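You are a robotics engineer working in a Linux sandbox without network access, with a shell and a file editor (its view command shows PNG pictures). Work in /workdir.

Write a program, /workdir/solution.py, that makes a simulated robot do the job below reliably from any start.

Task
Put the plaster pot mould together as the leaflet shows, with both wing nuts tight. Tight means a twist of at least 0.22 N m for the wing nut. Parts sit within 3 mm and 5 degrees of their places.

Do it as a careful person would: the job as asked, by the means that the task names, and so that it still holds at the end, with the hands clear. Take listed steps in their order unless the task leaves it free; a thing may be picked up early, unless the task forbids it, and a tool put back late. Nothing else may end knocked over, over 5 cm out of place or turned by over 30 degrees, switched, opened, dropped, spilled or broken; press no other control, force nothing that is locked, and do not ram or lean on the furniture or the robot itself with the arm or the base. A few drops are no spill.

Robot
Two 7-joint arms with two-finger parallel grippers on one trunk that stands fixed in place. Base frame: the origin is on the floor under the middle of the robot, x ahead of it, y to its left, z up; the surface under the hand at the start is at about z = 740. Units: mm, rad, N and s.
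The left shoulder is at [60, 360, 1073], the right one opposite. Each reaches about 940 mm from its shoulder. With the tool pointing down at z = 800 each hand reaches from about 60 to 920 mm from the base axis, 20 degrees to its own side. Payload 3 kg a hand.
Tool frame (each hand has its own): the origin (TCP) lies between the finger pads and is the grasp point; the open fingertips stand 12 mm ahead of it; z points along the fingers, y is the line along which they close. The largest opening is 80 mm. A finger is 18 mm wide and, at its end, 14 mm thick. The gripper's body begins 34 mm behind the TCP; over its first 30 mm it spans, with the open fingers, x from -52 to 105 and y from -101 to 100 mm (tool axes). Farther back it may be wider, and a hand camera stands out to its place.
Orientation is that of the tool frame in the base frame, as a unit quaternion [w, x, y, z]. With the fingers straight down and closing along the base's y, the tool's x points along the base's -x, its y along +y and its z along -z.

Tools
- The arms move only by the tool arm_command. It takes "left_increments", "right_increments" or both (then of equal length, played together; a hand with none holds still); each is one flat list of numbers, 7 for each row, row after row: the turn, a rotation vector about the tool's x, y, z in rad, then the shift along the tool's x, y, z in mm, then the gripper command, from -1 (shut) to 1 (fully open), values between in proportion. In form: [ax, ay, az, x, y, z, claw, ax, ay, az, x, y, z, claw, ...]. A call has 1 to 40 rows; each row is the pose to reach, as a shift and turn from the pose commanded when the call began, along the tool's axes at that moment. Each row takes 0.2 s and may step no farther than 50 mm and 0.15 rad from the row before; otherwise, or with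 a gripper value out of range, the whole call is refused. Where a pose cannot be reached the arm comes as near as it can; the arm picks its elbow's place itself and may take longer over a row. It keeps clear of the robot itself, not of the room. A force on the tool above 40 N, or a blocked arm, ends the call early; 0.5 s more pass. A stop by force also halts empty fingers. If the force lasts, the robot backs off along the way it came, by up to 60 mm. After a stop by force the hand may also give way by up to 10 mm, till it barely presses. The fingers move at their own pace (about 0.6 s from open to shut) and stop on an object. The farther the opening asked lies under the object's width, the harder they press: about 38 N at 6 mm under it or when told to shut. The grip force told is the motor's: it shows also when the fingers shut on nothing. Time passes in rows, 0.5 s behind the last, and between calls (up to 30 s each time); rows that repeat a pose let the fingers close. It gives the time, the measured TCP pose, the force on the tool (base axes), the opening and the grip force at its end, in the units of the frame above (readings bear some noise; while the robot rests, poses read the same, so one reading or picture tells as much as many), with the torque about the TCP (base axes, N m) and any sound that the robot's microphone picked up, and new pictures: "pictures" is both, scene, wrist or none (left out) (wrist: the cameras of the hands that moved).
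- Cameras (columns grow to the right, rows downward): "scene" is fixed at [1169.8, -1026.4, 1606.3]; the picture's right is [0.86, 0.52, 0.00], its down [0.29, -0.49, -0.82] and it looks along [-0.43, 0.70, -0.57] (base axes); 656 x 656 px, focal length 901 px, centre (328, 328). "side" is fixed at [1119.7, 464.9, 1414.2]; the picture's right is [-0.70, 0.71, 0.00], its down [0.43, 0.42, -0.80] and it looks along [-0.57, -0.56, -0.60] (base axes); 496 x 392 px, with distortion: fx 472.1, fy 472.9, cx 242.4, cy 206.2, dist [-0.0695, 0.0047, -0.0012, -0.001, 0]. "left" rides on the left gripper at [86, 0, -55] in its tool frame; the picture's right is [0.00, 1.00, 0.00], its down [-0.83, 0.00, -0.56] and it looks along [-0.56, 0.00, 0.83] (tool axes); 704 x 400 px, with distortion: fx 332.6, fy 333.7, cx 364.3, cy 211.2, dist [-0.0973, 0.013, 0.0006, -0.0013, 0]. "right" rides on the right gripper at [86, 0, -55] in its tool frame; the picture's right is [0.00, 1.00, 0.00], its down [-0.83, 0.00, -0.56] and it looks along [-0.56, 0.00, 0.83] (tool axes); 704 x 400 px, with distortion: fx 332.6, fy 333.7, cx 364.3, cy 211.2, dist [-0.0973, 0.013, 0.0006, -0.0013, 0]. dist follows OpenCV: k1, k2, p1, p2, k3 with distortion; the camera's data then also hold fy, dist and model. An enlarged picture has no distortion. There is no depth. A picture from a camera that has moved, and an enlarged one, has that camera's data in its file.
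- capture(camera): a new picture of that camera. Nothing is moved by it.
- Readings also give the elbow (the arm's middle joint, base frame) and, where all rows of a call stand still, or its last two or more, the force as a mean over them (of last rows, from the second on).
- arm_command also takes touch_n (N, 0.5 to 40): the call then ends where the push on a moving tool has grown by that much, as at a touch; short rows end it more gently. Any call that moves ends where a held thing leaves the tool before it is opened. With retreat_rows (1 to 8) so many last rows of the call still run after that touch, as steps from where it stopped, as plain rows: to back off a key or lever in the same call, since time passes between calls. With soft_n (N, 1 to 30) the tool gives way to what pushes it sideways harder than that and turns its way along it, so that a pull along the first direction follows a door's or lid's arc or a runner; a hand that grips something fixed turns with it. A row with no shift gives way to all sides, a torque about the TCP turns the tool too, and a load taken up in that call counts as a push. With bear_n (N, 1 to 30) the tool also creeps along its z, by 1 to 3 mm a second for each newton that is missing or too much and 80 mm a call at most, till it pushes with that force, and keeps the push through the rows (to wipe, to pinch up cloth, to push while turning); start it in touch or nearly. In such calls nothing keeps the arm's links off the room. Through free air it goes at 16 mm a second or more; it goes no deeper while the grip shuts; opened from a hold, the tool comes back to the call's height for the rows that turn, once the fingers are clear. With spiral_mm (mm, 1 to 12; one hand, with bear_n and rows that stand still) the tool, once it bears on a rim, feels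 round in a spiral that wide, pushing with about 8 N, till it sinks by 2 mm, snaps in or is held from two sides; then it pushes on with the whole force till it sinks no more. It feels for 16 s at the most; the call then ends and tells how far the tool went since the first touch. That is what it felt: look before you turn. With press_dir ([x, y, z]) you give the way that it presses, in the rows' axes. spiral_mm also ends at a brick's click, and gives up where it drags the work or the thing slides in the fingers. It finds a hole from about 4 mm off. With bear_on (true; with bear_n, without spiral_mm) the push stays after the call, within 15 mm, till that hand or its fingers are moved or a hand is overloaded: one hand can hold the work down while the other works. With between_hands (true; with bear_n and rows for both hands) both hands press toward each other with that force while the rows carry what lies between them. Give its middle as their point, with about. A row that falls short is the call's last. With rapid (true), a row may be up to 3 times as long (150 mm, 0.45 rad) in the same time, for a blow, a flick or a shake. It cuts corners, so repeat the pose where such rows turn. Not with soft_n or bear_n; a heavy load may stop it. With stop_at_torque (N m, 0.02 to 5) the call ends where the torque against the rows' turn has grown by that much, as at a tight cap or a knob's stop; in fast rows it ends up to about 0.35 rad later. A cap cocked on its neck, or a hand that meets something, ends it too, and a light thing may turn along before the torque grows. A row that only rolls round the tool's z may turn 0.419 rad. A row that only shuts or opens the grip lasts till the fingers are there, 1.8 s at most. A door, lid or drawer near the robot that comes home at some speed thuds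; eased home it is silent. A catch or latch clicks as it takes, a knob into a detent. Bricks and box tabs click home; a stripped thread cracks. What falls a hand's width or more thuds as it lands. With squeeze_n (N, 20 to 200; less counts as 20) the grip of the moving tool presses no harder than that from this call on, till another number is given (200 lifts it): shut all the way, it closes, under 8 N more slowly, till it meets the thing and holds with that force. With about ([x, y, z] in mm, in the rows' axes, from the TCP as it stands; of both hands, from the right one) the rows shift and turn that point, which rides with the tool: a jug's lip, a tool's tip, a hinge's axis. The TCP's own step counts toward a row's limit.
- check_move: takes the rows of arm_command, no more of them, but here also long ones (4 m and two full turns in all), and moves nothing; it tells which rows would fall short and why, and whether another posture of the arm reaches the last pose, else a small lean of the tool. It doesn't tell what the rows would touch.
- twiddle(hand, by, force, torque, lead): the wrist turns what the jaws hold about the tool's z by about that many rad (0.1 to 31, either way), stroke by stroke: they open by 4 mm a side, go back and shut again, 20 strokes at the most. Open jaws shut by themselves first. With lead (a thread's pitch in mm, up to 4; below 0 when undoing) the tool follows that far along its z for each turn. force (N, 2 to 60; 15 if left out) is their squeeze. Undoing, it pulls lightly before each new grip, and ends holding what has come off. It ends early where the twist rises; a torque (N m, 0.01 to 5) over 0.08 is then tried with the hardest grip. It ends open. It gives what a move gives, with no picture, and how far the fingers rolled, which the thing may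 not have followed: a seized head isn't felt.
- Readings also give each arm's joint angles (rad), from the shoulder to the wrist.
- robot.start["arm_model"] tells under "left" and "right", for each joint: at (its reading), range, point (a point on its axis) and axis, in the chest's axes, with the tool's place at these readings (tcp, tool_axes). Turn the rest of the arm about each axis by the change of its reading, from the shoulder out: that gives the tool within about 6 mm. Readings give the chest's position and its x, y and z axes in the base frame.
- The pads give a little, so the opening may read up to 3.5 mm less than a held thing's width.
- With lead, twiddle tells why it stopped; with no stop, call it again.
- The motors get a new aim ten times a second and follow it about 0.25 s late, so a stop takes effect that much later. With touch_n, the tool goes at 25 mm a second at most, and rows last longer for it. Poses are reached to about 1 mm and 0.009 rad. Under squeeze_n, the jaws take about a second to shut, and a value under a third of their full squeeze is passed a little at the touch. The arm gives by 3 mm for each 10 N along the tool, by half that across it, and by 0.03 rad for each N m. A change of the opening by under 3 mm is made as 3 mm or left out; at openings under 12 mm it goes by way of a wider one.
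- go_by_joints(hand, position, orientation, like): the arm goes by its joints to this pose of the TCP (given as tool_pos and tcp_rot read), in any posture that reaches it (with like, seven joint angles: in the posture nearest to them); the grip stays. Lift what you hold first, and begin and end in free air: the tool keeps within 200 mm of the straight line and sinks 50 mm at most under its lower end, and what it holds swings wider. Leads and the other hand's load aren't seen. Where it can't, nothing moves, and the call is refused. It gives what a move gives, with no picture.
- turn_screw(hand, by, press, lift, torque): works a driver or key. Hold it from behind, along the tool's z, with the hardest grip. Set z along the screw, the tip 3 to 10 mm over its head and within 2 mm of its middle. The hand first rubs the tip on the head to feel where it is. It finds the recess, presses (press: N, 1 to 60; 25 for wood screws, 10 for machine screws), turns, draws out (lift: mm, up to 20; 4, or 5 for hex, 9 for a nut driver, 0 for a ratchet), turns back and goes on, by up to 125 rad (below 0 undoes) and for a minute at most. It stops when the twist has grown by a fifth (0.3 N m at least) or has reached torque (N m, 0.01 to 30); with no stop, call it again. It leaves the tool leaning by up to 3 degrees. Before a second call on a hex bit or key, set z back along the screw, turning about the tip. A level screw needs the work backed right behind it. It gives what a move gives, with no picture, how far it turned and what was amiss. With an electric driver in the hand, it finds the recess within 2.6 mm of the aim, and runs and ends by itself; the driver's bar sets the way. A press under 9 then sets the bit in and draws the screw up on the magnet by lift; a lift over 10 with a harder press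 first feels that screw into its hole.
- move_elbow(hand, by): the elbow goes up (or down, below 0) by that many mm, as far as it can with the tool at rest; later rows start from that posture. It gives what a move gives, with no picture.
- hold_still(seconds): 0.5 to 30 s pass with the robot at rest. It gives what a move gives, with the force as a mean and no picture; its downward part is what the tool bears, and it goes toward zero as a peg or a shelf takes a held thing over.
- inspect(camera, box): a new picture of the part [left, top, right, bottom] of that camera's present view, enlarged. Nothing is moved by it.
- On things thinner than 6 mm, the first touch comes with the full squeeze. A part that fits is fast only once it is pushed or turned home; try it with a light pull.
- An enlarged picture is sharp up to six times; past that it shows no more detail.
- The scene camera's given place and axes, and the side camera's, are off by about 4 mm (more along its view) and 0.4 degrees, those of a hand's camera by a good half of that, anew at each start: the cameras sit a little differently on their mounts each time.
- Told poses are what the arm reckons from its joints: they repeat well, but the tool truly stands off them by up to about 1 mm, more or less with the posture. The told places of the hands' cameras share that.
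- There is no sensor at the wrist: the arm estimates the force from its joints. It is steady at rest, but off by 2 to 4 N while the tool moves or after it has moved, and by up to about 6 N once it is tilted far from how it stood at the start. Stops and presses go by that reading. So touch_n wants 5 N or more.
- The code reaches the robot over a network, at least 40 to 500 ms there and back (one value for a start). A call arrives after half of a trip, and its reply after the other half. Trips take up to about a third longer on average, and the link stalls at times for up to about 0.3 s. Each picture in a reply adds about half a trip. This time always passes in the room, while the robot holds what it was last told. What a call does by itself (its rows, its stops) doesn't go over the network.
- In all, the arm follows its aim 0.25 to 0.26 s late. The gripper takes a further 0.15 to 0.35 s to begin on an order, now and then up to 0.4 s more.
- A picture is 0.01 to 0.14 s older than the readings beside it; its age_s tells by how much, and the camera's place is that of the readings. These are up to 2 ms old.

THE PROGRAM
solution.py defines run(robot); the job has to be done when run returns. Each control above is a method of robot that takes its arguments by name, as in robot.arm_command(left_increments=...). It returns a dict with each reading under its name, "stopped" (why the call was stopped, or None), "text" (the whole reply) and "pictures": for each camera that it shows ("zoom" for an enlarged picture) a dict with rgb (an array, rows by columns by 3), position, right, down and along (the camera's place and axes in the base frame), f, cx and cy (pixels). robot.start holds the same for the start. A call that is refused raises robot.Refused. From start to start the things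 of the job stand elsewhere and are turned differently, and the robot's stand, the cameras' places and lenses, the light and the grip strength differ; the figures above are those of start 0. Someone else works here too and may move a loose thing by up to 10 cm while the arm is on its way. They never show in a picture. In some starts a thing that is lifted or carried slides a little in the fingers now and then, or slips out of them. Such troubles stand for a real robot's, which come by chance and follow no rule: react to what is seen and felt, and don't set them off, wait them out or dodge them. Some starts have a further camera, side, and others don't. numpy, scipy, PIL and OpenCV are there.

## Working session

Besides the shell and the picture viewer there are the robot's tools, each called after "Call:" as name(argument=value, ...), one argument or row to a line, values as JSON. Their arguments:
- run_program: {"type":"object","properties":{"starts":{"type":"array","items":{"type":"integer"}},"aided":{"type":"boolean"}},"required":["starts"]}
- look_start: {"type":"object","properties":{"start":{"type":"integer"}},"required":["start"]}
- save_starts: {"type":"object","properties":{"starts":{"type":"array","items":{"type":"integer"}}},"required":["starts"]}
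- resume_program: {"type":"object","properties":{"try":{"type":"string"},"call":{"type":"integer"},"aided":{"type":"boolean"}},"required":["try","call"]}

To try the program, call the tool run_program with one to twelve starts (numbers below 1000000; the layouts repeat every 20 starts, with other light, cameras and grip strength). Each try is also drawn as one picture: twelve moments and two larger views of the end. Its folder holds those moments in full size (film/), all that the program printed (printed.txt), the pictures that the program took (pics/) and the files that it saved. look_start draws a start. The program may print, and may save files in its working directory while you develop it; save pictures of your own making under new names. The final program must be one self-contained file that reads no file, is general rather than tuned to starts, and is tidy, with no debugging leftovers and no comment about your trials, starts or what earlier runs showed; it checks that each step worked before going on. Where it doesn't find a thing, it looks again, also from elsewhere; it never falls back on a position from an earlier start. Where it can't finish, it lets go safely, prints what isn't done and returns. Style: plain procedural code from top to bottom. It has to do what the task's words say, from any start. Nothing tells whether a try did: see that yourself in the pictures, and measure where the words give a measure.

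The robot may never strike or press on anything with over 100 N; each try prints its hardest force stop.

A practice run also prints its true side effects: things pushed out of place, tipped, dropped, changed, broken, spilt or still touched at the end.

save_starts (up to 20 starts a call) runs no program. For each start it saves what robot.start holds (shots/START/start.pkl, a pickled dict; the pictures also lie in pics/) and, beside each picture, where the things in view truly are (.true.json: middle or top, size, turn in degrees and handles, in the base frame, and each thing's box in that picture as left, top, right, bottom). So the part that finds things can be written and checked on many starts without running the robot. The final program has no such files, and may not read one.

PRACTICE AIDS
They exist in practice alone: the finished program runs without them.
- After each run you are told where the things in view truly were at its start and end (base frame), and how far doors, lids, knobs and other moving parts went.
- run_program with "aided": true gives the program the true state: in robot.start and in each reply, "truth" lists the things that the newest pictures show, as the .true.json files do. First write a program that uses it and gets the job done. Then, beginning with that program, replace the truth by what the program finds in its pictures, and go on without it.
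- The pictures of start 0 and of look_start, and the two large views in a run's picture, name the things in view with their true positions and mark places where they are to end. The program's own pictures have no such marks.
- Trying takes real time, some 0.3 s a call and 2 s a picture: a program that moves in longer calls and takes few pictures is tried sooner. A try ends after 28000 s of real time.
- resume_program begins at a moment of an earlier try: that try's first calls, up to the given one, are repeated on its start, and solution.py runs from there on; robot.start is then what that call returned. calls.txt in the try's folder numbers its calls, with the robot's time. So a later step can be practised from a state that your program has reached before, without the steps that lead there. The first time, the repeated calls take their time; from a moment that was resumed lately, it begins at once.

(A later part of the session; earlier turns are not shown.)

```bash
cd /workdir && cat exp_common.py exp_n.py exp_k.py exp_u.py exp_f.py exp_d.py offl.py tmp/t_so3.py lg.sh tmp/sub.py
```

```text
import pickle,time
np.set_printoptions(precision=2,suppress=True,linewidth=150)
NAMES={'mould base':'base','plaster foot piece':'foot','drain pin':'pin','plaster side piece':'side','pouring plate':'plate','wing nut':'nut'}
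def xinit(robot):
    cell.update(robot=robot,readings=dict(robot.start),opening={h:80 for h in HANDS})
    cell['mount']={h:told_mount(h) for h in HANDS}; cell['truth0']=robot.start.get('truth')
def xtruth(kind):
    out=[]
    for t in cell['truth0']:
        if NAMES.get(t['name'])==kind:
            out.append(shift(t['centre'])@turn(Z*np.radians(t['yaw']))@shift(-MODELS[kind]['centre']))
    return out
def lookpose(hand,p,dist,R):
    c=R@cell['mount'][hand]; return shift(np.array(p)-c[:3,3]-c[:3,2]*dist)@R
def xsave(name,view,items=()):
    im=view['rgb'].copy()
    for m,T in items:
        for p in edges_in_view(m,T,view,[o for o in items if o[1] is not T],most=1500)[1]: cv2.circle(im,(int(round(p[0]*16)),int(round(p[1]*16))),8,(255,0,0),-1,cv2.LINE_AA,4)
    cv2.imwrite(name+'.png',im[...,::-1])
    pickle.dump({k:v for k,v in view.items() if k!='smooth'},open(name+'.pkl','wb'))
def xlook(hand,kind,T,name,reach=4,others=(),**kw):
    m=MODELS[kind]; v=take_view(hand,carry(T,m['corners']),margin=8)
    T2,q=fit(m,T,[v],reach,others,**kw); xsave(name,v,[(m,T2)]); print(name,'q %.2f'%q,T2[:3,3],'lean %.1f'%np.degrees(lean_of(T2)),'yaw %.1f'%np.degrees(np.arctan2(T2[1,0],T2[0,0]))); return T2
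def st(hand,msg=''):
    r=cell['readings']; print(msg,'p',np.array(r[hand+'_tool_pos']),'F',force_on(hand),'Tz',r[hand+'_wrist_torque'][2],'gap',opening_of(hand),'gf',r[hand+'_grip_force'],r['stopped'] or '', {k:v for k,v in r.items() if 'sound' in k or 'heard' in k})
def xthings(truth):
    things=[]; cell['clutter']=np.full(MAP_SIZE,TABLE,np.float32)
    for t in truth:
        k=NAMES.get(t['name']) or {'leaflet':'leaflet'}.get(t['name'])
        if t['name']=='ware board': k='block board' if t['size'][0]<210 else 'rail board'
        if t['name']=='tea towel':
            i,j=(np.array(t['centre'][:2])-MAP_CORNER).astype(int); cell['clutter'][i-100:i+100,j-80:j+80]=798
        if k:
            R=turn(Z*np.radians(t['yaw']))@turn(X*np.radians(t['tilt'] if t['tilt']>20 else 0))
            things.append({'kind':k,'pose':shift(t['centre'])@R@shift(-MODELS[k]['centre'])})
    cell['things']=things; cell.setdefault('grips',{})
def xdesc(m):
    a,b=m['start']@m['grip'],m['end']@m['grip']; L=lambda T:np.degrees(np.arccos(np.clip(-T[2,2],-1,1)))*np.sign(T[2,0]+1e-9)
    return '%s w%.0f g%s pitch %.0f>%.0f roll %.1f>%.1f %s %s lean %.0f'%(m['hand'][0],m['width'],m['grip'][:3,3].round(),L(a),L(b),*rolls_for(m['hand'],[a,b]),'FINAL' if m['final'] else 'stop',m['end'][:3,3].round(),np.degrees(lean_of(m['end'])))
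def note(what,thing=None,views=(),**kw):
    n=cell['n']=cell.get('n',0)+1; s='%d t%.0f %s'%(n,cell['readings'].get('t',0),what)
    if thing:
        T=thing['pose']; s+=' %s %s yaw %.1f lean %.1f'%(thing['kind'],T[:3,3],np.degrees(np.arctan2(T[1,0],T[0,0])),np.degrees(lean_of(T)))
        for k,v in enumerate(views):
            if v: xsave('n%03d_%d_%s'%(n,k,thing['kind']),v,[(thing.get('model') or MODELS[thing['kind']],T)],thing['others'] if 'others' in thing else neighbours_of(thing))
    h=kw.pop('hand',None)
    if h: r=cell['readings']; s+=' p %s F %s Tz %.2f gap %.1f'%(np.array(r[h+'_tool_pos']),force_on(h),r[h+'_wrist_torque'][2],opening_of(h))
    s=' '.join(' '.join([s,*['%s %s'%(k,np.round(v,2) if isinstance(v,(float,np.floating,np.ndarray)) else v) for k,v in kw.items()]]).split()); open('log.txt','a').write(s+'\n')
def xsave(name,view,items=(),others=()):
    im=view['rgb'].copy()
    for m,T in items:
        for p in edges_in_view(m,T,view,others,most=1500)[1]: cv2.circle(im,(int(round(p[0]*16)),int(round(p[1]*16))),8,(255,0,0),-1,cv2.LINE_AA,4)
    cv2.imwrite(name+'.jpg',im[...,::-1])
    pickle.dump({**{k:v for k,v in view.items() if k not in('smooth','blinds','tint')},'blinds':[b[1] for b in view['blinds']],'pose':items[0][1] if items else None},open(name+'.pkl','wb'))
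def xresume(robot):
    pics={h:robot.capture(camera=h) for h in (*HANDS,'scene')}
    robot.start.update(robot.hold_still(seconds=0.5)); robot.start['pictures']={h:pics[h]['pictures'][h] for h in HANDS}
    xinit(robot); seen={}
    for p in pics.values():
        for t in p.get('truth',[]): seen[(t['name'],tuple(t['centre']))]=t
    xthings(list(seen.values())); cell.update(load=None,busy=None)
def xupdate(th):
    c=[t for t in call('capture',camera='scene')['truth'] if NAMES.get(t['name'])==th['kind']]
    t=min(c,key=lambda t:np.linalg.norm(t['centre']-middle_of(th)))
    th['pose']=shift(t['centre'])@turn(Z*np.radians(t['yaw']))@shift(-MODELS[th['kind']]['centre'])

_call=call
def call(control,**a):
    cell['calls']=cell.get('calls',0)+1
    r=_call(control,**a); R=cell['readings']
    if control=='inspect' and 'base' in cell: xwatch(r.get('truth') or [])
    if control not in('inspect','capture'):
        h=a.get('hand') or ('left' if 'left_increments' in a else 'right' if 'right_increments' in a else cell['busy'] or 'left')
        open('trace.txt','a').write('%d t%.1f %s %s n%d %s p%s q%s F%s T%s gap%.1f %s %s\n'%(cell['calls'],R['t'],control,h,len(a.get(h+'_increments',()))//7,{k:v for k,v in a.items() if 'incr' not in k and k!='hand'} or '',np.array(R[h+'_tool_pos']),np.array(R[h+'_joint angles']),force_on(h),np.array(R[h+'_wrist_torque']),opening_of(h),(r['stopped'] or '')[:150],{k:v for k,v in r.items() if 'sound' in k or 'heard' in k} or ''))
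    return r
_within=within_reach
def within_reach(hand,tools):
    ok=_within(hand,tools); cell['calls']+=1
    if not ok: note('unreachable %s %s'%(hand,tools[-1][:3,3]))
    return ok
_print=print
def print(*a,**k):
    _print(*a,**k)
    if 'robot' in cell: open('log.txt','a').write('>>> '+' '.join(map(str,a))+'\n')
def checkpoint(step,args):
    if cell['load']: return
    r=cell['robot'].hold_still(seconds=0.5) if 0 else None
    st={k:v for k,v in cell.items() if k not in('robot','readings','moulds','grips','clutter','things','base','watch')}
    st['things']=[{k:v for k,v in t.items() if k not in('mapped','cells','tops')} for t in cell['things']]; st['clutter']=cell['clutter'].astype(np.float16)
    st['lens']={h:{k:v for k,v in cell['robot'].start['pictures'][h].items()} for h in HANDS}
    note('checkpoint %s'%step.__name__,calls=cell['calls']); pickle.dump(st,open('state%03d.pkl'%cell['n'],'wb'))

def probe(hand):
    cell['probes']=cell.get('probes',0)+1
    if cell['probes']<3: return
    tz=lambda: cell['readings'][hand+'_wrist_torque'][2]; y0=yaw_of(tool_pose(hand)@DOWN); tr=[(0,tz())]
    for k in range(8):
        t=tool_pose(hand)@turn(Z*.012); play(hand,[t]*4); tr.append((y0-yaw_of(tool_pose(hand)@DOWN),tz()))
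        if tz()-tr[0][1]>.45: break
    note('probe '+' '.join('%.3f:%.2f'%x for x in tr))

def xwatch(truth):
    b=[t for t in truth if t['name']=='mould base']; seen=cell.setdefault('watch',{})
    B=cell['base']['pose']
    for t in truth:
        k=NAMES.get(t['name'])
        if not k: continue
        p=carry(inverse(B),t['centre'])
        if abs(p[0])<110 and abs(p[1])<40:
            key=k+('' if k in('base','foot','plate') else '%+d'%np.sign(p[1 if k=='side' else 0])); v=(*t['centre'],t['tilt'])
            if key not in seen or np.abs(np.subtract(v,seen[key])).max()>(1.5 if k!='nut' else 5):
                seen[key]=v; open('log.txt','a').write('   TRUE t%.0f %s %s rel %s\n'%(cell['readings']['t'],key,v,p.round(1)))
def xload(robot,f):
    st=pickle.load(open(f,'rb')); lens=st.pop('lens'); cell.update(st); cell.update(robot=robot,readings=dict(robot.start),grips={},moulds={},clutter=st['clutter'].astype(np.float32)); cell['base']=things_of('base')[0]
    robot.start['pictures']=lens; cell['readings'].update(robot.hold_still(seconds=.5))


def xbegin(robot):
    cell.update(robot=robot, readings=dict(robot.start), opening={hand: 80 for hand in HANDS}, busy="right", load=None,
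                things=[], grips={}, moulds={}, tint={}, clutter=np.full(MAP_SIZE, 1015, np.float32), headroom=16)
    cell.update(mount={hand: told_mount(hand) for hand in HANDS}, aim={hand: tool_pose(hand) for hand in HANDS})
    survey(); locate(cell['base'])
def xwatch(truth): cell['truth']=truth
def xpeek(hand,place,msg):
    nut=cell['load']
    around = carry(cell["base"]["pose"] @ place, box((-25, 25), (-25, 25), (-8, 0)))
    view = take_view(hand, np.vstack([outline_of(nut), around]), margin=10)
    tool=tool_pose(hand)
    fits=[fit(MODELS['nut'],nut['pose']@turn(Z*k*.45),[view],3,(),(2,2,2,.05,.05,.05)) for k in (0,-1,1)]
    pose,q=max(fits,key=lambda r:r[1]); rel=inverse(tool)@pose; nut['pose']=pose; cell['grasp']=rel
    tr=[t for t in cell['truth'] if t['name'] in('mould base',)]
    print(msg,'tool',(tool[:3,3]-cell['goal'][:3,3]).round(2),'F',force_on(hand),'Tz',cell['readings'][hand+'_wrist_torque'][2],'gap',opening_of(hand),'inhand',rel[:3,3],'yaw %.1f lean %.1f q %.2f'%(np.degrees(yaw_of(pose)-yaw_of(tool@DOWN)),np.degrees(lean_of(pose)),q),'z %.2f'%pose[2,3],[(t['centre'],t['tilt']) for t in tr],{k:v for k,v in cell['readings'].items() if 'sound' in k or 'heard' in k})
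def start_thread(hand, place):
    nut, spins = cell["load"], spins_of(place, 24)
    place = spins[np.abs(room_to_turn(hand, [tool_for(cell["base"]["pose"] @ spin) for spin in spins]) - 3.5).argmin()]
    bring_over(hand, place, first=True)
    for _ in range(2):
        bring_over(hand, place)
    cell['trial']=cell.get('trial',-1)+1
    goal=cell['goal']=tool_for(cell['base']['pose']@place)
    goal=goal@shift(X*(0,2)[cell['trial']%2])
    for dz in (4.5,3.5,3,2.5,2,1.5,1,.5,0,-.5,-1.5,0,1,2,3,4,6):
        s=glide(hand,shift(Z*dz)@goal,step=1,rest=3); xpeek(hand,place,'dz %.1f'%dz)
    glide(hand,shift(Z*2)@goal,step=1,rest=3)
    for k in range(3):
        play(hand,rolled(aim_of(hand),-.5,.1)+[aim_of(hand)@turn(-Z*.5)]*3); xpeek(hand,place,'undo')
    for dz in (2,4,8):
        glide(hand,shift(Z*dz)@aim_of(hand),step=1,rest=3); xpeek(hand,place,'lift %.1f'%dz)
    if cell['trial']%2==0: return start_thread(hand,place)
    cell['load']=None; nut['place']=place; nut['hand']=hand
def run(robot):
    xbegin(robot)
    nut=min(things_of('nut'),key=lambda n:n['pose'][1,3])
    persist(advance,nut)


def xbegin(robot):
    cell.update(robot=robot, readings=dict(robot.start), opening={hand: 80 for hand in HANDS}, busy="right", load=None,
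                things=[], grips={}, moulds={}, tint={}, clutter=np.full(MAP_SIZE, 1015, np.float32), headroom=16)
    cell.update(mount={hand: told_mount(hand) for hand in HANDS}, aim={hand: tool_pose(hand) for hand in HANDS})
    survey(); locate(cell['base'])
def xwatch(truth): cell['truth']=truth

def run(robot):
    xbegin(robot)
    nut=min(things_of('nut'),key=lambda n:n['pose'][1,3]); locate(nut)
    move=plan_move(nut,[cell["base"]["pose"] @ place for place in free_goals('nut')]); hand=move['hand']
    take(nut,move); cell['load']=None
    ground=move['start'][2,3]; home=shift([*aim_of(hand)[:2,3],ground+14.8])@turn(Z*yaw_of(aim_of(hand)@DOWN))@DOWN
    V={'A':[24],'B':[20.5],'C':[15.5,19],'D':[15,24]}
    for k in range(56):
        v='ABCD'[k%4]
        settle_at(hand,shift(Z*3)@home); t=tool_pose(hand); g0=opening_of(hand)
        gs=[]
        for o in V[v]: set_opening(hand,o); gs.append((opening_of(hand),cell['readings'][hand+'_grip_force']))
        guess=shift([*t[:2,3],ground])@turn(Z*yaw_of(t@DOWN))
        view=take_view(hand,carry(guess,MODELS['nut']['corners']),margin=8)
        pose,q=max((fit(MODELS['nut'],guess@turn(Z*a)@shift(X*x),[view],2.5,(),(3,3,1,.01,.01,.2)) for a in (0,-.3,.3) for x in (0,-3,3)),key=lambda r:r[1])
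        rel=inverse(tool_pose(hand))@pose
        print(v,'g0',g0,gs,'rel',rel[:3,3],'yaw %.1f q %.2f'%(np.degrees(wrapped(yaw_of(pose)-yaw_of(guess))),q))
        if q<.4: break
        set_opening(hand,26)
        glide(hand,shift([*pose[:2,3],ground+14.8])@turn(Z*yaw_of(pose))@DOWN,step=3)
        set_opening(hand,0)
        glide(hand,shift(Z*8)@home,step=4)


def run(robot):
    cell.update(robot=robot, readings=dict(robot.start), opening={hand: 80 for hand in HANDS}, busy="right", load=None,
                things=[], grips={}, moulds={}, tint={}, clutter=np.full(MAP_SIZE, 1015, np.float32), headroom=16,tight=False)
    cell.update(mount={hand: told_mount(hand) for hand in HANDS}, aim={hand: tool_pose(hand) for hand in HANDS})
    survey(); locate(cell['base'])
    nut=min(things_of('nut'),key=lambda n:n['pose'][1,3])
    try:
        persist(advance,nut); run_down(nut,5.0); draw_off(nut['hand'],WINGS_FREE)
        put_aside(nut); put_aside(nut)
        for side in things_of('side'):
            locate(side); d=plan_drag(side); print('drag',side['pose'][:3,3],d and (d[0],d[2],d[3]))
            if d: drag_clear(side,*d); locate(side); print('now',side['pose'][:3,3],np.degrees(lean_of(side['pose'])))
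    except (Unfinished,Setback) as e: print('failed',e)
    retire()


_check=check_mould
def check_mould():
    _check()
    if cell['tight'] and 'faked' not in cell and int(cell['robot'].start['pictures']['scene']['rgb'].sum())%4==0:
        cell['faked']=1; print('FAKE ALARM'); things_of('pin')[0].pop('place',None)
    return True


def run(robot):
    import os
    t=robot.start['t']
    f={'a':'/workdir/runs/039_start31/state134.pkl','b':'/workdir/runs/039_start26/state235.pkl'}['a' if t<700 else 'b']
    xload(robot,f)
    for h in HANDS: cell['aim'][h]=tool_pose(h)
    nut=[n for n in things_of('nut') if 'place' not in n]
    nut=min(nut,key=lambda n:np.linalg.norm(middle_of(n)-middle_of(cell['base'])))
    try:
        persist(screw_on,nut)
    except Unfinished as e: print(e)
    retire()
"""offline helpers: load library, build things from truth"""
import glob,json,pickle,time,sys
src=''.join(open(f).read() for f in sorted(glob.glob('/workdir/src/*.py')))
exec(src); exec(open('/workdir/exp_common.py').read())
def load_truth(n):
    out={}
    for f in glob.glob(f'/workdir/shots/{n}/pics/*.true.json'):
        t=json.load(open(f)); t=t if isinstance(t,list) else t.get('things',t)
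        for x in t: out[(x['name'],tuple(x['centre']))]=x
    return list(out.values())
def revive(p):
    v={**p,**{k:x for k,x in make_view({'rgb':p['rgb'],'f':0,'cx':0,'cy':0},None).items() if k in('smooth','tint')}}; v['blinds']=[(FINGER,b) for b in p['blinds']]; return v
def loadview(f): return revive(pickle.load(open(f,'rb')))
def load_survey(n):
    d=pickle.load(open(f'/workdir/surveys/{n}.pkl','rb')); cell['mount']=d['mount']
    return [revive(p) for p in d['views']],d['truth'],d['fixed']
exec(open('/workdir/offl.py').read())
def setup(run,state):
    st=pickle.load(open(f'runs/{run}/state{state}.pkl','rb')); st.pop('lens'); cell.update(st); cell.update(grips={},moulds={},clutter=st['clutter'].astype(np.float32),readings={}); cell['base']=things_of('base')[0]
def shake(model,pose,views,others,rounds=(30,20,10)):
    rng=np.random.default_rng(0); best=[fit(model,pose,views,2,others,LOOSE)]
    for count,wide in zip(rounds,(0.8,0.5,0.25)):
        best=sorted(best,key=lambda r:-r[1])[:3]
        for k in range(count):
            p=best[k%len(best[:3])][0]
            best.append(fit(model,turn_about(carry(p,model['centre']),rng.normal(0,wide/1.7,3))@p,views,4,others,(5,5,5,.3,.3,.3)))
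        yield max(best,key=lambda r:r[1])
if __name__=='__main__':
  setup('026_start13','145'); os_=None
  import os; os.chdir('/workdir/tmp')
  for n in ('146','152','163'):
    views=[loadview(f) for f in sorted(glob.glob(f'/workdir/runs/026_start13/n{n}_*nut.pkl'))]
    nut=[t for t in things_of('nut') if 'place' not in t][0]; nut['pose']=views[0]['pose']
    t=time.time(); res=search('nut',views,apart_from(nut),middle_of(nut)[:2],(16,16),tries=6); print(n,'search %.1fs'%(time.time()-t),[(round(m,2),round(np.degrees(lean_of(p)))) for m,p in res])
    t=time.time()
    for p,q in shake(MODELS['nut'],res[0][1],views,neighbours_of(nut)): print('  q %.2f'%q,carry(p,MODELS['nut']['centre']),'up',p[2,:3],'%.1fs'%(time.time()-t))
    for k,v in enumerate(views): xsave(f'so{n}_{k}',v,[(MODELS['nut'],p)])
#!/bin/bash
# lg.sh run start
grep -v "survey\|calibrate" runs/$1_start$2/log.txt | sed 's/ all \[.*//' | cut -c1-${3:-150}
import re
def sub(f,a,b,n=1):
    s=open('src/'+f).read(); assert s.count(a)>=1,(f,a); 
    if n==1: assert s.count(a)==1,(f,a,s.count(a))
    open('src/'+f,'w').write(s.replace(a,b))
```

```bash
cd /workdir && ./lg.sh 047 51 170 | grep -n "drop\|TRUE.*pin\|>>>" | head -40; echo; ./lg.sh 047 57 170 | grep -n "drop\|TRUE.*pin\|>>>" | head -40
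```

```text
27:   TRUE t192 pin+1 (614.0, 26.0, 872.0, 1) rel [ 22.2   0.9 132.6]
30:   TRUE t197 pin+1 (613.0, 27.0, 803.0, 1) rel [22.6 -0.6 63.8]
34:   TRUE t208 pin+1 (613.0, 27.0, 785.0, 0) rel [22.4 -0.5 45.8]
43:   TRUE t239 pin-1 (654.0, 49.0, 868.0, 1) rel [-24.    0.6 128.7]
46:   TRUE t242 pin-1 (653.0, 51.0, 803.0, 0) rel [-24.1  -1.4  63.2]
50:   TRUE t252 pin-1 (654.0, 50.0, 785.0, 0) rel [-24.3   0.4  45.3]
78:>>> Trying again: the side is no longer where it was.
130:125 t508 elbow p [566.2 -3. 897.5] F [ 0.1 0.5 -0.1] Tz -0.01 gap 16.9 drop 22.08 q [-0.1 0.58 0.77 1.92 -0.52 0.85 -2.72]
138:131 t516 drop nut [564.23 -2.53 850.04] yaw 30.7 lean 0.2 p [564.4 -2.9 865.3] F [-0.9 -0.2 2.4] Tz -0.20 gap 16.9 off [0.06 0.04 3.55]
177:166 t662 drop nut [701.99 77.4 849.76] yaw -149.2 lean 0.1 p [702.1 77.3 865.7] F [0.3 1.3 1.1] Tz -0.05 gap 16.8 off [-0.32 -0.49 3.27]
180:   TRUE t674 pin-1 (655.0, 52.0, 785.0, 0) rel [-26.   -1.6  46.1]
182:   TRUE t674 pin+1 (614.0, 26.0, 792.0, 65) rel [22.5  0.  53.2]
193:178 t710 elbow p [ 743.4 96.8 1008.6] F [0.4 0.1 0. ] Tz 0.26 gap 79.9 drop 24.62 q [-0.14 0.85 0.8 1.17 -0.5 1.38 -2.03]
201:>>> A pin has left its place.
253:235 t904 elbow p [ 489.4 -250.5 780. ] F [-0.5 2.2 1.6] Tz -0.03 gap 17.2 drop 21.8 q [ 1.1 0.5 -0.7 2.49 0.89 0.41 -0.92]
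326:>>> Trying again: a wing nut doesn't come up its stud.
339:>>> Trying again: a wing nut isn't to be seen on its stud.
342:319 t1218 elbow p [ 743.3 98.4 1010.5] F [2.1 0.2 0.3] Tz 0.06 gap 79.9 drop 23.53 q [-0.14 0.84 0.79 1.17 -0.48 1.39 -2.04]
411:>>> Trying again: a wing nut doesn't come up its stud.
413:389 t1457 elbow p [ 744.4 96.4 1008.5] F [-1.8 0. 2.3] Tz 0.11 gap 79.9 drop 22.7 q [-0.12 0.84 0.77 1.17 -0.47 1.38 -2.05]
482:>>> Trying again: a wing nut doesn't come up its stud.
494:>>> Trying again: a wing nut isn't to be seen on its stud.
496:469 t1729 elbow p [ 471.2 -500.5 1089.2] F [1. 1.4 1.4] Tz -0.14 gap 79.9 drop 21.36 q [ 0.53 -0.51 -0.78 2.39 -0.39 1.16 -0.02]
509:>>> Trying again: a wing nut isn't to be seen on its stud.
579:>>> Trying again: a wing nut doesn't come up its stud.
590:>>> Trying again: a wing nut isn't to be seen on its stud.
592:559 t2098 elbow p [ 745. 96.4 1008.3] F [-0.6 -2.6 -0.7] Tz 0.08 gap 79.9 drop 28.08 q [-0.16 0.88 0.85 1.16 -0.53 1.4 -2.02]
604:>>> Trying again: a wing nut isn't to be seen on its stud.
675:>>> Trying again: a wing nut doesn't come up its stud.
676:>>> Stopped, because it went wrong too often.
677:>>> Not done: putting on a pin, putting on a nut, tightening the wing nuts.

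27:   TRUE t166 pin-1 (665.0, 157.0, 871.0, 1) rel [-21.2  -0.9 131.5]
30:   TRUE t169 pin-1 (665.0, 158.0, 803.0, 0) rel [-22.4  -0.6  64.5]
34:   TRUE t181 pin-1 (665.0, 157.0, 785.0, 0) rel [-21.6  -0.4  46.6]
43:   TRUE t208 pin+1 (667.0, 109.0, 869.0, 0) rel [ 25.9  -0.4 130.9]
46:   TRUE t211 pin+1 (667.0, 109.0, 803.0, 0) rel [26.5 -0.3 64.3]
50:   TRUE t219 pin+1 (667.0, 107.0, 802.0, 1) rel [27.8 -0.4 64. ]
55:   TRUE t239 pin+1 (667.0, 109.0, 785.0, 0) rel [25.9 -0.5 46.8]
136:129 t416 drop nut [668.6 53.3 850.35] yaw -148.2 lean 0.3 p [669.7 53.9 865.2] F [ 0.2 -0.1 0.5] Tz 0.08 gap 17.1 off [0.24 0.27 3.78]
167:158 t536 elbow p [ 546.3 -101. 808.4] F [ 0.9 -0.9 0.4] Tz -0.04 gap 39.0 drop 22.97 q [ 0.25 0.84 0.59 1.68 -0.61 0.82 -1.86]
177:166 t560 drop nut [664.33 214.27 850.7 ] yaw -118.2 lean 0.2 p [664. 213.2 867.5] F [ 2.2 -1.7 0.1] Tz -0.20 gap 16.5 off [-0.23 -0.2 3.2 ]
180:   TRUE t571 pin+1 (667.0, 115.0, 792.0, 24) rel [19.6 -0.4 52.2]
221:>>> A pin has left its place.
224:209 t710 elbow p [ 470.3 500.2 1090.4] F [ 2.3 -2.1 -1.8] Tz -0.02 gap 80.0 drop 22.07 q [ 0.54 -0.52 -0.78 2.39 -0.39 1.17 -0.01]
335:318 t1021 elbow p [664.8 215.9 893.8] F [ 1.4 -4.1 -2. ] Tz 0.00 gap 55.9 drop 26.37 q [ 0.98 0.62 -0.81 1.91 0.58 0.87 1.35]
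357:   TRUE t1121 pin+1 (667.0, 114.0, 792.0, 19) rel [20.5 -1.4 51.7]
416:>>> Stopped, because the pin is nowhere to be seen.
417:>>> Not done: putting on a pin, putting on a side, putting on a side, putting on a plate, putting on a nut, putting on a nut, tightening the wing nuts.
```

```bash
cd /workdir && for s in 42 45 46 47 48 50 51 54 56 57 58 59; do echo "== $s"; grep -A3 " drop nut" runs/047_start$s/log.txt | grep -v TRUE | sed 's/ all \[.*//' | cut -c1-190 | grep "drop\|stroke" ; done; ls runs | tail -30
```

```text
== 42
142 t562 drop nut [554.84 150.39 850.54] yaw 44.0 lean 0.3 p [555. 150.5 865.8] F [ 1.8 -2. 0.5] Tz -0.10 gap 17.0 off [-0.33 -0.23 3.69]
143 t571 stroke p [555. 150.4 865.6] F [ 2.3 -2.9 0.4] Tz -0.17 gap 24.1 turned 1.0 high 7.3 s None e [-0.17 -0.21]
144 t574 stroke p [554.8 150.5 865.8] F [ 3.5 -1.3 1. ] Tz -0.01 gap 24.1 turned 3.0 high 6.7 s None e [-0.37 -0.11]
192 t749 drop nut [709.81 189.59 850.03] yaw -121.1 lean 0.1 p [709.5 189.3 866. ] F [1.3 2. 0.2] Tz 0.31 gap 16.6 off [0.17 0.1 3.95]
193 t757 stroke p [709.8 188.7 865.6] F [ 0.8 -0.7 -0.6] Tz 0.18 gap 24.4 turned 1.0 high 7.3 s None e [ 0.16 -0.79]
194 t760 stroke p [709.5 188.7 865.3] F [ 0.2 -2. 0.2] Tz 0.17 gap 24.4 turned 2.81 high 6.74 s None e [-0.14 -0.79]
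== 45
121 t402 drop nut [586.79 108.27 848.9 ] yaw 37.7 lean 0.3 p [587.1 108.4 864.5] F [1.7 1.3 1.7] Tz 0.07 gap 17.0 off [-0.18 -0.18 3.12]
122 t410 stroke p [587.6 108.2 864.8] F [-1.7 -0.7 3.4] Tz -0.04 gap 24.2 turned 1.01 high 7.3 s None e [ 0.64 -0.24]
123 t413 stroke p [587.7 108. 865.2] F [ 1.6 -2.1 2.8] Tz 0.05 gap 24.0 turned 3.0 high 6.7 s None e [ 0.74 -0.44]
170 t607 drop nut [713.39 10.43 849.42] yaw -158.0 lean 0.3 p [713.6 10.8 865.1] F [-0.5 -0.1 1.8] Tz 0.03 gap 17.0 off [0.09 0.08 3.7 ]
171 t614 stroke p [713.8 10.5 865. ] F [0.1 1.3 0.9] Tz 0.06 gap 24.3 turned 1.01 high 7.3 s None e [0.5 0.15]
172 t617 stroke p [714.1 10.9 864.9] F [0.3 3. 1.4] Tz 0.02 gap 24.3 turned 2.95 high 6.71 s None e [0.8 0.55]
== 46
125 t499 drop nut [570.1 115.17 849.3 ] yaw -150.8 lean 0.1 p [570.9 115.6 865.1] F [-1.2 1.5 -1.7] Tz -0.02 gap 16.8 off [0.09 0.15 3.14]
126 t509 stroke p [570.9 114.9 865.8] F [-0.4 -0.6 0.1] Tz -0.07 gap 24.2 turned 1.0 high 7.3 s None e [ 0.89 -0.11]
127 t512 stroke p [570.5 115.2 865.5] F [ 0.2 -1.7 -1.7] Tz -0.08 gap 24.2 turned 2.85 high 6.73 s None e [0.49 0.19]
177 t790 drop nut [725.94 153.12 850.35] yaw -121.3 lean 0.0 p [725.9 153. 865.5] F [-0.8 1.6 -1.8] Tz 0.11 gap 17.0 off [ 0.2 -0.2 3.54]
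178 t800 stroke p [725.8 152.9 865.2] F [-0.7 2.2 -1.5] Tz 0.17 gap 23.9 turned 1.0 high 7.3 s None e [ 0.06 -0.42]
179 t803 stroke p [725.6 152.7 865.5] F [-0.8 0.3 -1.5] Tz 0.05 gap 23.9 turned 2.85 high 6.73 s None e [-0.14 -0.62]
== 47
123 t413 drop nut [592.29 113.32 850.63] yaw 39.5 lean 0.3 p [592. 113.2 864.9] F [ 0.2 -0.8 2.1] Tz 0.02 gap 17.5 off [0.28 0.13 4.18]
124 t420 stroke p [591.6 113.1 864.5] F [ 0.5 -1.6 0.9] Tz 0.04 gap 23.8 turned 1.0 high 7.3 s None e [-0.41 -0.1 ]
125 t423 stroke p [591.4 113.3 865. ] F [ 0.7 -1.9 2.2] Tz 0.12 gap 23.8 turned 3.0 high 6.7 s None e [-0.61 0.1 ]
175 t625 drop nut [740.01 55.69 851. ] yaw -126.2 lean 0.4 p [739.9 55.6 865.8] F [ 0.6 -1. -1.1] Tz 0.07 gap 17.3 off [-0.56 0.02 3.59]
176 t632 stroke p [740.4 55.6 866.3] F [ 0.8 -0.1 -1. ] Tz -0.04 gap 24.3 turned 0.99 high 7.3 s None e [-0.17 -0.07]
177 t636 stroke p [740.1 55.3 865.8] F [ 0.4 -1.2 -1.2] Tz -0.01 gap 18.7 turned 2.89 high 6.73 s None e [-0.47 -0.37]
== 48
123 t478 drop nut [625.13 3.4 849.78] yaw -160.5 lean 0.2 p [624.8 3.3 864.1] F [ 0.9 -0.1 -1.7] Tz 0.21 gap 17.1 off [ 0.01 -0.01 3.62]
124 t487 stroke p [625. 3.6 864.1] F [-0.5 -0.7 -0.8] Tz 0.07 gap 24.1 turned 1.0 high 7.3 s None e [-0.12 0.19]
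125 t490 stroke p [624.9 3.8 863.5] F [ 0.9 0.7 -2.1] Tz 0.02 gap 24.1 turned 2.85 high 6.73 s None e [-0.22 0.39]
162 t653 drop nut [776.67 56.23 850.76] yaw -115.6 lean 0.2 p [776.5 56. 865.6] F [-1.4 -1.2 -0.4] Tz -0.12 gap 17.1 off [0.38 0.11 3.35]
163 t661 stroke p [776.5 56.1 865.8] F [-3.4 -0.1 -1.1] Tz -0.15 gap 24.1 turned 1.0 high 7.3 s None e [ 0.21 -0.02]
164 t664 stroke p [775.8 55.9 866.1] F [-1.9 0.2 2. ] Tz -0.06 gap 24.1 turned 3.0 high 6.7 s None e [-0.49 -0.22]
== 50
169 t723 drop nut [600.91 42.14 849.74] yaw -152.8 lean 0.2 p [601.6 42.4 867. ] F [ 0.8 -0.6 0. ] Tz 0.23 gap 16.6 off [-0.44 -0.38 2.99]
170 t732 stroke p [601.8 42.2 867.2] F [-0.9 -1.5 0.8] Tz 0.24 gap 24.1 turned 1.0 high 7.3 s None e [ 0.45 -0.32]
171 t735 stroke p [602. 42.1 867.5] F [0.2 0. 0.2] Tz 0.16 gap 23.8 turned 2.93 high 6.72 s None e [ 0.65 -0.42]
208 t897 drop nut [760.89 34.72 850.28] yaw -123.1 lean 0.2 p [760.5 34.4 867.3] F [-0.1 0.2 0.7] Tz 0.04 gap 16.6 off [-0.25 0.25 3.8 ]
209 t905 stroke p [761. 34.5 866.6] F [-0.4 0.5 0.5] Tz 0.12 gap 23.8 turned 0.99 high 7.3 s None e [-0.13 0.03]
210 t908 stroke p [760.1 34. 867. ] F [0.4 0.3 2. ] Tz -0.01 gap 24.1 turned 2.95 high 6.71 s None e [-1.03 -0.47]
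== 51
131 t516 drop nut [564.23 -2.53 850.04] yaw 30.7 lean 0.2 p [564.4 -2.9 865.3] F [-0.9 -0.2 2.4] Tz -0.20 gap 16.9 off [0.06 0.04 3.55]
132 t525 stroke p [564.3 -2.6 865.7] F [-0.4 2.7 2. ] Tz -0.03 gap 24.4 turned 1.0 high 7.3 s None e [ 0.13 -0.04]
133 t528 stroke p [564.8 -2.8 865.3] F [-0.5 1.2 2.7] Tz 0.04 gap 23.8 turned 3.0 high 6.7 s None e [ 0.63 -0.24]
166 t662 drop nut [701.99 77.4 849.76] yaw -149.2 lean 0.1 p [702.1 77.3 865.7] F [0.3 1.3 1.1] Tz -0.05 gap 16.8 off [-0.32 -0.49 3.27]
167 t671 stroke p [702.9 77.5 865.9] F [-1.5 1.8 0.5] Tz -0.06 gap 23.9 turned 1.0 high 7.3 s None e [ 0.59 -0.39]
168 t674 stroke p [702. 78. 865.6] F [0.5 2.4 1.1] Tz 0.15 gap 23.9 turned 3.0 high 6.7 s None e [-0.31 0.11]
== 54
142 t495 drop nut [566.77 -17.4 850.14] yaw 20.0 lean 0.2 p [567. -17.3 865.9] F [-0.4 -2.9 -0.1] Tz 0.23 gap 17.1 off [-0.05 -0.14 3.68]
143 t502 stroke p [566.6 -17.1 865.7] F [-0.8 -4. -0.7] Tz 0.12 gap 24.4 turned 1.0 high 7.3 s None e [-0.23 0.16]
144 t505 stroke p [567. -17.3 866.1] F [-0.1 -3.9 2. ] Tz 0.11 gap 24.4 turned 2.85 high 6.74 s None e [ 0.17 -0.04]
186 t673 drop nut [726.31 -3.06 849.53] yaw 20.1 lean 0.1 p [726.8 -3.1 866.9] F [ 1. -3. 1.3] Tz -0.09 gap 16.5 off [0.44 0. 3.37]
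187 t680 stroke p [726.2 -3.4 866.8] F [ 1.5 -3.4 0. ] Tz -0.06 gap 23.8 turned 1.0 high 7.3 s None e [ 0.33 -0.33]
188 t683 stroke p [726.6 -3.1 867.1] F [-2.4 -3.6 2.5] Tz -0.02 gap 24.1 turned 2.95 high 6.71 s None e [ 0.73 -0.03]
== 56
125 t438 drop nut [615.42 97.05 850.01] yaw 29.9 lean 0.1 p [616. 97.1 865.4] F [0.8 0.8 1.7] Tz 0.00 gap 16.8 off [-0.03 0.04 3.56]
126 t446 stroke p [616.1 96. 865.2] F [ 1. -1. 0.5] Tz -0.01 gap 24.2 turned 1.01 high 7.3 s None e [ 0.64 -1.02]
127 t448 stroke p [616.3 96.3 865.4] F [-0.4 -0.4 1.2] Tz 0.02 gap 24.2 turned 2.92 high 6.72 s None e [ 0.84 -0.72]
157 t562 drop nut [754.17 17.92 849.9 ] yaw -164.7 lean 0.2 p [754.2 17.7 864.8] F [0.1 1.1 1. ] Tz -0.02 gap 17.0 off [0. 0.46 3.82]
158 t570 stroke p [754.9 17.5 864.7] F [0.8 0.9 0.8] Tz -0.03 gap 23.8 turned 1.0 high 7.3 s None e [0.73 0.04]
159 t573 stroke p [754.4 17.8 865.1] F [ 0.3 1.2 -0.1] Tz -0.04 gap 23.8 turned 2.86 high 6.73 s None e [0.23 0.34]
== 57
129 t416 drop nut [668.6 53.3 850.35] yaw -148.2 lean 0.3 p [669.7 53.9 865.2] F [ 0.2 -0.1 0.5] Tz 0.08 gap 17.1 off [0.24 0.27 3.78]
130 t424 stroke p [669.7 54. 865. ] F [-0.1 -1.4 -0.3] Tz -0.07 gap 24.1 turned 1.0 high 7.3 s None e [1.33 0.97]
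131 t427 stroke p [669.6 53.5 865. ] F [-1.8 -2.1 -0.1] Tz -0.17 gap 24.3 turned 3.0 high 6.7 s None e [1.23 0.47]
166 t560 drop nut [664.33 214.27 850.7 ] yaw -118.2 lean 0.2 p [664. 213.2 867.5] F [ 2.2 -1.7 0.1] Tz -0.20 gap 16.5 off [-0.23 -0.2 3.2 ]
167 t568 stroke p [664.3 213.6 867.6] F [ 0.6 -2.1 0.3] Tz -0.10 gap 23.9 turned 1.0 high 7.3 s None e [-0.27 -0.87]
168 t571 stroke p [663.6 213.7 867.6] F [ 0.5 -0.2 -1. ] Tz -0.01 gap 24.1 turned 2.83 high 6.74 s None e [-0.97 -0.77]
== 58
139 t602 drop nut [594.48 -42.28 850.27] yaw -142.9 lean 0.3 p [594.6 -42.1 867. ] F [ 0.6 -0.2 0.9] Tz -0.11 gap 16.6 off [ 0.76 -0.14 3.68]
140 t610 stroke p [594. -42.7 866.6] F [ 0.6 -0.7 1. ] Tz 0.12 gap 24.0 turned 1.0 high 7.3 s None e [ 0.28 -0.57]
141 t613 stroke p [594. -42.5 866.9] F [ 2.3 -1.6 2. ] Tz 0.12 gap 24.0 turned 2.81 high 6.74 s None e [ 0.28 -0.37]
177 t747 drop nut [751.76 -22.18 850.01] yaw -128.1 lean 0.4 p [751.3 -22.5 864.9] F [ 1.6 -0.9 0.3] Tz 0.10 gap 17.0 off [-0.37 -0.21 3.45]
178 t755 stroke p [752.1 -22.4 864.9] F [ 0. -0.9 1.7] Tz 0.11 gap 24.0 turned 1.01 high 7.3 s None e [-0.03 -0.43]
179 t758 stroke p [751.9 -22.5 865.3] F [ 1.2 -0.3 1.5] Tz 0.05 gap 24.0 turned 2.93 high 6.72 s None e [-0.23 -0.53]
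== 59
127 t463 drop nut [626.01 47.35 850.66] yaw -153.2 lean 0.3 p [626.8 47.5 865.3] F [ 1.3 -3.1 0.8] Tz -0.01 gap 16.9 off [-0.37 -0.11 3.88]
128 t471 stroke p [626.7 47.5 864.8] F [-2.3 0.9 0.8] Tz 0.08 gap 24.4 turned 1.01 high 7.3 s None e [0.32 0.04]
129 t474 stroke p [627.5 47. 864.8] F [-1.6 -3.8 0.1] Tz 0.10 gap 24.4 turned 2.92 high 6.72 s None e [ 1.12 -0.46]
161 t592 drop nut [759.82 -40.7 849.89] yaw 11.5 lean 0.4 p [760.6 -40.6 865.3] F [-0.2 0.7 2.3] Tz 0.08 gap 16.6 off [-0.2 -0.33 3.02]
162 t601 stroke p [760.1 -40.8 865.8] F [-2.1 -1.7 0.5] Tz 0.03 gap 24.1 turned 1.0 high 7.3 s None e [ 0.09 -0.43]
163 t604 stroke p [760.6 -41.1 865.7] F [ 0.4 -1.5 2. ] Tz 0.04 gap 24.1 turned 2.86 high 6.73 s None e [ 0.59 -0.73]
039_start24
039_start26
039_start29
039_start31
039_start32
039_start33
039_start35
039_start37
040_start21
041_start21
042_start35
043_start24
043_start35
044_start31
045_start24
045_start35
046_start20
046_start24
047_start42
047_start45
047_start46
047_start47
047_start48
047_start50
047_start51
047_start54
047_start56
047_start57
047_start58
047_start59
```

```bash
cd /workdir && awk '{t=substr($2,2)+0} t>=655 && t<=685' runs/047_start51/trace.txt | sed 's/q\[[^]]*\]//' | cut -c1-220; ./lg.sh 047 51 200 | sed -n 172,192p; echo; awk '{t=substr($2,2)+0} t>=553 && t<=580' runs/047_start57/trace.txt | sed 's/q\[[^]]*\]//' | cut -c1-220;  ./lg.sh 047 57 200 | sed -n 172,192p
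```

```text
302 t656.8 arm_command right n4  p[702.3  78.5 869.9]  F[0.3 0.3 2.3] T[ 0.04  0.22 -0.05] gap16.8  
303 t658.0 arm_command right n2  p[702.3  78.3 869.5]  F[-0.6  0.7  1.8] T[0.01 0.15 0.06] gap16.8  
304 t659.2 arm_command right n2  p[702.3  78.3 869.5]  F[-0.6  0.8  1.8] T[0.02 0.16 0.09] gap16.8  
306 t661.2 arm_command right n2  p[701.9  77.8 865.5]  F[1.6 0.4 0.8] T[ 0.03  0.15 -0.08] gap16.8  
307 t662.5 arm_command right n2  p[702.1  77.3 865.7]  F[0.3 1.3 1.1] T[-0.04  0.02 -0.05] gap16.8  
308 t663.7 arm_command right n2  p[702.1  77.3 865.7]  F[1.2 2.5 2.7] T[-0.23  0.15 -0.02] gap16.9  
309 t665.5 arm_command right n2  p[702.1  77.3 865.7]  F[1.3 2.5 3. ] T[-0.21  0.15  0.  ] gap19.0  
310 t667.0 arm_command right n2  p[702.1  77.3 865.7]  F[1.2 2.5 3. ] T[-0.22  0.16 -0.01] gap23.9  
311 t670.7 arm_command right n15  p[702.9  77.5 865.9]  F[-1.5  1.8  0.5] T[-0.13  0.07 -0.06] gap23.9  
312 t674.2 arm_command right n13  p[702.   78.  865.6]  F[0.5 2.4 1.1] T[-0.26  0.23  0.15] gap23.9  
314 t676.9 arm_command right n2  p[702.3  77.7 865.8]  F[0.5 1.4 3. ] T[-0.23  0.15  0.04] gap56.0  
315 t678.5 arm_command right n4  p[702.3  77.6 895.3]  F[ 1.  -1.1  0. ] T[0.18 0.26 0.06] gap56.0  
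162 t654 refit nut [701.8 76.52 881.8 ] yaw -149.8 lean 0.9 q 0.62 by [-0.38 0.15 -1.07]
163 t654 mould base [633.35 37.67 739.01] yaw -149.4 lean 0.2 q 0.75 by [ 0.3 -0.27 -0.29]
   TRUE t659 nut-1 (702.0, 78.0, 865.0, 1) rel [-79.7  -0.2 125.9]
164 t659 refit nut [702.22 78.54 853.56] yaw -149.7 lean 0.4 q 0.59 by [-0.1 -0.1 -0.14]
165 t659 mould base [633.41 37.57 738.88] yaw -149.5 lean 0.1 q 0.76 by [ 0.05 -0.11 -0.14]
166 t662 drop nut [701.99 77.4 849.76] yaw -149.2 lean 0.1 p [702.1 77.3 865.7] F [0.3 1.3 1.1] Tz -0.05 gap 16.8 off [-0.32 -0.49 3.27]
167 t671 stroke p [702.9 77.5 865.9] F [-1.5 1.8 0.5] Tz -0.06 gap 23.9 turned 1.0 high 7.3 s None e [ 0.59 -0.39]
168 t674 stroke p [702. 78. 865.6] F [0.5 2.4 1.1] Tz 0.15 gap 23.9 turned 3.0 high 6.7 s None e [-0.31 0.11]
   TRUE t674 pin-1 (655.0, 52.0, 785.0, 0) rel [-26.   -1.6  46.1]
   TRUE t674 side+1 (642.0, 26.0, 808.0, 0) rel [-1.6 14.2 69.1]
   TRUE t674 pin+1 (614.0, 26.0, 792.0, 65) rel [22.5  0.  53.2]
   TRUE t674 nut-1 (703.0, 80.0, 851.0, 0) rel [-81.7  -1.5 112. ]
169 t674 mould base [634.45 38.73 738.8 ] yaw -149.1 lean 0.1 q 0.69 by [ 1.04 1.16 -0.07]
170 t674 nut nut [702.58 79.5 838.94] yaw -25.9 lean 0.3 q 0.65 n 51 high -0.02 off [-0.3 -0.24] lag -0.14
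171 t678 checkpoint check_mould calls 315
172 t687 mould base [634.46 37.8 739.35] yaw -148.9 lean 0.2 q 0.76 by [ 0.01 -0.93 0.55]
173 t687 close pin [614.01 25.44 769.74] yaw -163.9 lean 0.2 shown 0.18
174 t687 close pin [655.1 50.25 769.57] yaw -133.9 lean 0.2 shown 0.61
175 t687 close plate [634.74 37.93 827.35] yaw 31.1 lean 0.2 shown 0.87
176 t690 mould base [634.58 38.24 739.17] yaw -148.8 lean 0.2 q 0.8 by [ 0.12 0.44 -0.19]
177 t690 close pin [614.14 25.82 769.53] yaw -163.8 lean 0.2 shown 0.19

293 t554.0 arm_command left n37  p[662.7 212.3 897.9]  F[ 2.5 -3.  -0.2] T[ 0.34  0.3  -0.05] gap16.5  
295 t555.9 arm_command left n4  p[665.  213.7 871.6]  F[ 2.7 -3.3  0.5] T[ 0.42  0.29 -0.13] gap16.5  
296 t557.0 arm_command left n2  p[664.9 213.7 871.6]  F[ 2.7 -3.2  0.5] T[ 0.42  0.3  -0.13] gap16.5  
297 t558.0 arm_command left n2  p[664.2 213.7 871.5]  F[ 3.2 -2.6  1. ] T[ 0.37  0.36 -0.12] gap16.5  
299 t559.5 arm_command left n2  p[664.  213.2 867.5]  F[ 2.2 -1.7  0.1] T[ 0.25  0.24 -0.2 ] gap16.5  
300 t561.0 arm_command left n2  p[664.  213.3 867.3]  F[ 2.4 -1.7  0.1] T[ 0.26  0.25 -0.2 ] gap16.7  
301 t562.6 arm_command left n2  p[664.  213.4 867.3]  F[ 2.3 -1.7  0.4] T[ 0.26  0.24 -0.2 ] gap18.8  
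302 t564.0 arm_command left n2  p[664.  213.3 867.3]  F[ 2.3 -1.7  0.3] T[ 0.27  0.24 -0.2 ] gap23.9  
303 t567.6 arm_command left n15  p[664.3 213.6 867.6]  F[ 0.6 -2.1  0.3] T[ 0.45  0.12 -0.1 ] gap23.9  
304 t570.6 arm_command left n12  p[663.6 213.7 867.6]  F[ 0.5 -0.2 -1. ] T[ 0.25  0.22 -0.01] gap24.1  
306 t576.3 arm_command left n16  p[664.7 214.3 859.7]  F[ 0.8 -3.4  0.2] T[ 0.53  0.13 -0.11] gap24.1  
307 t579.0 arm_command left n10  p[664.4 214.8 859.6]  F[ 1.1 -1.6 -0.5] T[ 0.59  0.21 -0.04] gap24.1  
162 t554 refit nut [663.13 213.13 881.29] yaw -117.9 lean 0.2 q 0.64 by [ 0.3 0.66 -1.12]
163 t554 mould base [666.81 134.6 739.89] yaw -88.3 lean 0.1 q 0.79 by [1.23 1.45 0.64]
   TRUE t558 nut-1 (664.0, 213.0, 866.0, 0) rel [-78.7  -0.5 126. ]
164 t558 refit nut [664.81 214.57 854.69] yaw -118.7 lean 0.9 q 0.63 by [ 0.17 0.05 -0.19]
165 t558 mould base [666.82 134.69 739.86] yaw -88.4 lean 0.1 q 0.75 by [ 0.01 0.08 -0.03]
166 t560 drop nut [664.33 214.27 850.7 ] yaw -118.2 lean 0.2 p [664. 213.2 867.5] F [ 2.2 -1.7 0.1] Tz -0.20 gap 16.5 off [-0.23 -0.2 3.2 ]
167 t568 stroke p [664.3 213.6 867.6] F [ 0.6 -2.1 0.3] Tz -0.10 gap 23.9 turned 1.0 high 7.3 s None e [-0.27 -0.87]
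168 t571 stroke p [663.6 213.7 867.6] F [ 0.5 -0.2 -1. ] Tz -0.01 gap 24.1 turned 2.83 high 6.74 s None e [-0.97 -0.77]
   TRUE t571 pin+1 (667.0, 115.0, 792.0, 24) rel [19.6 -0.4 52.2]
   TRUE t571 nut-1 (664.0, 214.0, 858.0, 0) rel [-79.6  -0.6 118. ]
169 t571 mould base [666.69 135.88 738.17] yaw -87.9 lean 0.1 q 0.87 by [-0.13 1.19 -1.69]
170 t571 nut nut [663.48 215.23 844.86] yaw 19.3 lean 0.2 q 0.69 n 3 high 6.59 off [-0.17 -0.47] lag -0.06
171 t579 stroke p [664.4 214.8 859.6] F [ 1.1 -1.6 -0.5] Tz -0.04 gap 24.1 turned 3.09 high 5.98 s None e [-0.17 0.33]
172 t579 mould base [666.61 135.83 738.18] yaw -87.9 lean 0.0 q 0.85 by [-0.08 -0.05 0.01]
173 t579 nut nut [663.55 215.37 844.16] yaw -157.8 lean 0.3 q 0.67 n 3 high 6.01 off [-0.14 -0.44] lag -0.0
174 t587 stroke p [664.4 214.3 858.8] F [ 0.1 1.2 -0.9] Tz 0.00 gap 24.5 turned 3.15 high 5.38 s None e [-0.17 -0.17]
175 t587 mould base [666.8 135.84 738.16] yaw -88.0 lean 0.0 q 0.84 by [ 0.19 0.01 -0.03]
176 t587 nut nut [663.75 215.35 843.54] yaw 20.9 lean 0.3 q 0.68 n 3 high 5.37 off [-0.12 -0.42] lag -0.01
177 t596 stroke p [664.7 214.8 858.2] F [-1.2 -1.3 0. ] Tz -0.02 gap 23.8 turned 3.12 high 4.75 s None e [0.13 0.33]
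178 t603 stroke p [664.2 214.5 857.7] F [ 0.8 -1.7 -0.4] Tz -0.10 gap 23.8 turned 3.14 high 4.12 s None e [-0.37 0.03]
179 t611 stroke p [665.2 215. 857.8] F [-0.8 -1.6 -0.3] Tz -0.01 gap 23.9 turned 3.14 high 3.5 s None e [0.63 0.53]
```

```bash
cd /workdir && sed -n 1,60p runs/047_start51/calls.txt | cut -c1-200 | head -20; grep -h -o "'sound[^}]*}" runs/047_start*/trace.txt | sort | uniq -c | sort -rn | head; grep -h -o "'heard[^}]*}" runs/047_start*/trace.txt | sort | uniq -c | sort -rn | head
```

```text
1 3.7 s arm_command
2 6.3 s arm_command
3 6.7 s inspect
4 7.1 s inspect
5 13.1 s arm_command
6 13.4 s inspect
7 16.0 s arm_command
8 16.3 s inspect
9 18.7 s arm_command
10 19.0 s inspect
11 22.4 s arm_command
12 22.7 s inspect
13 25.1 s arm_command
14 25.4 s inspect
15 27.9 s arm_command
16 28.3 s inspect
17 32.2 s arm_command
18 34.9 s arm_command
19 35.2 s inspect
20 35.7 s inspect
      1 'heard': 'thud'}
```

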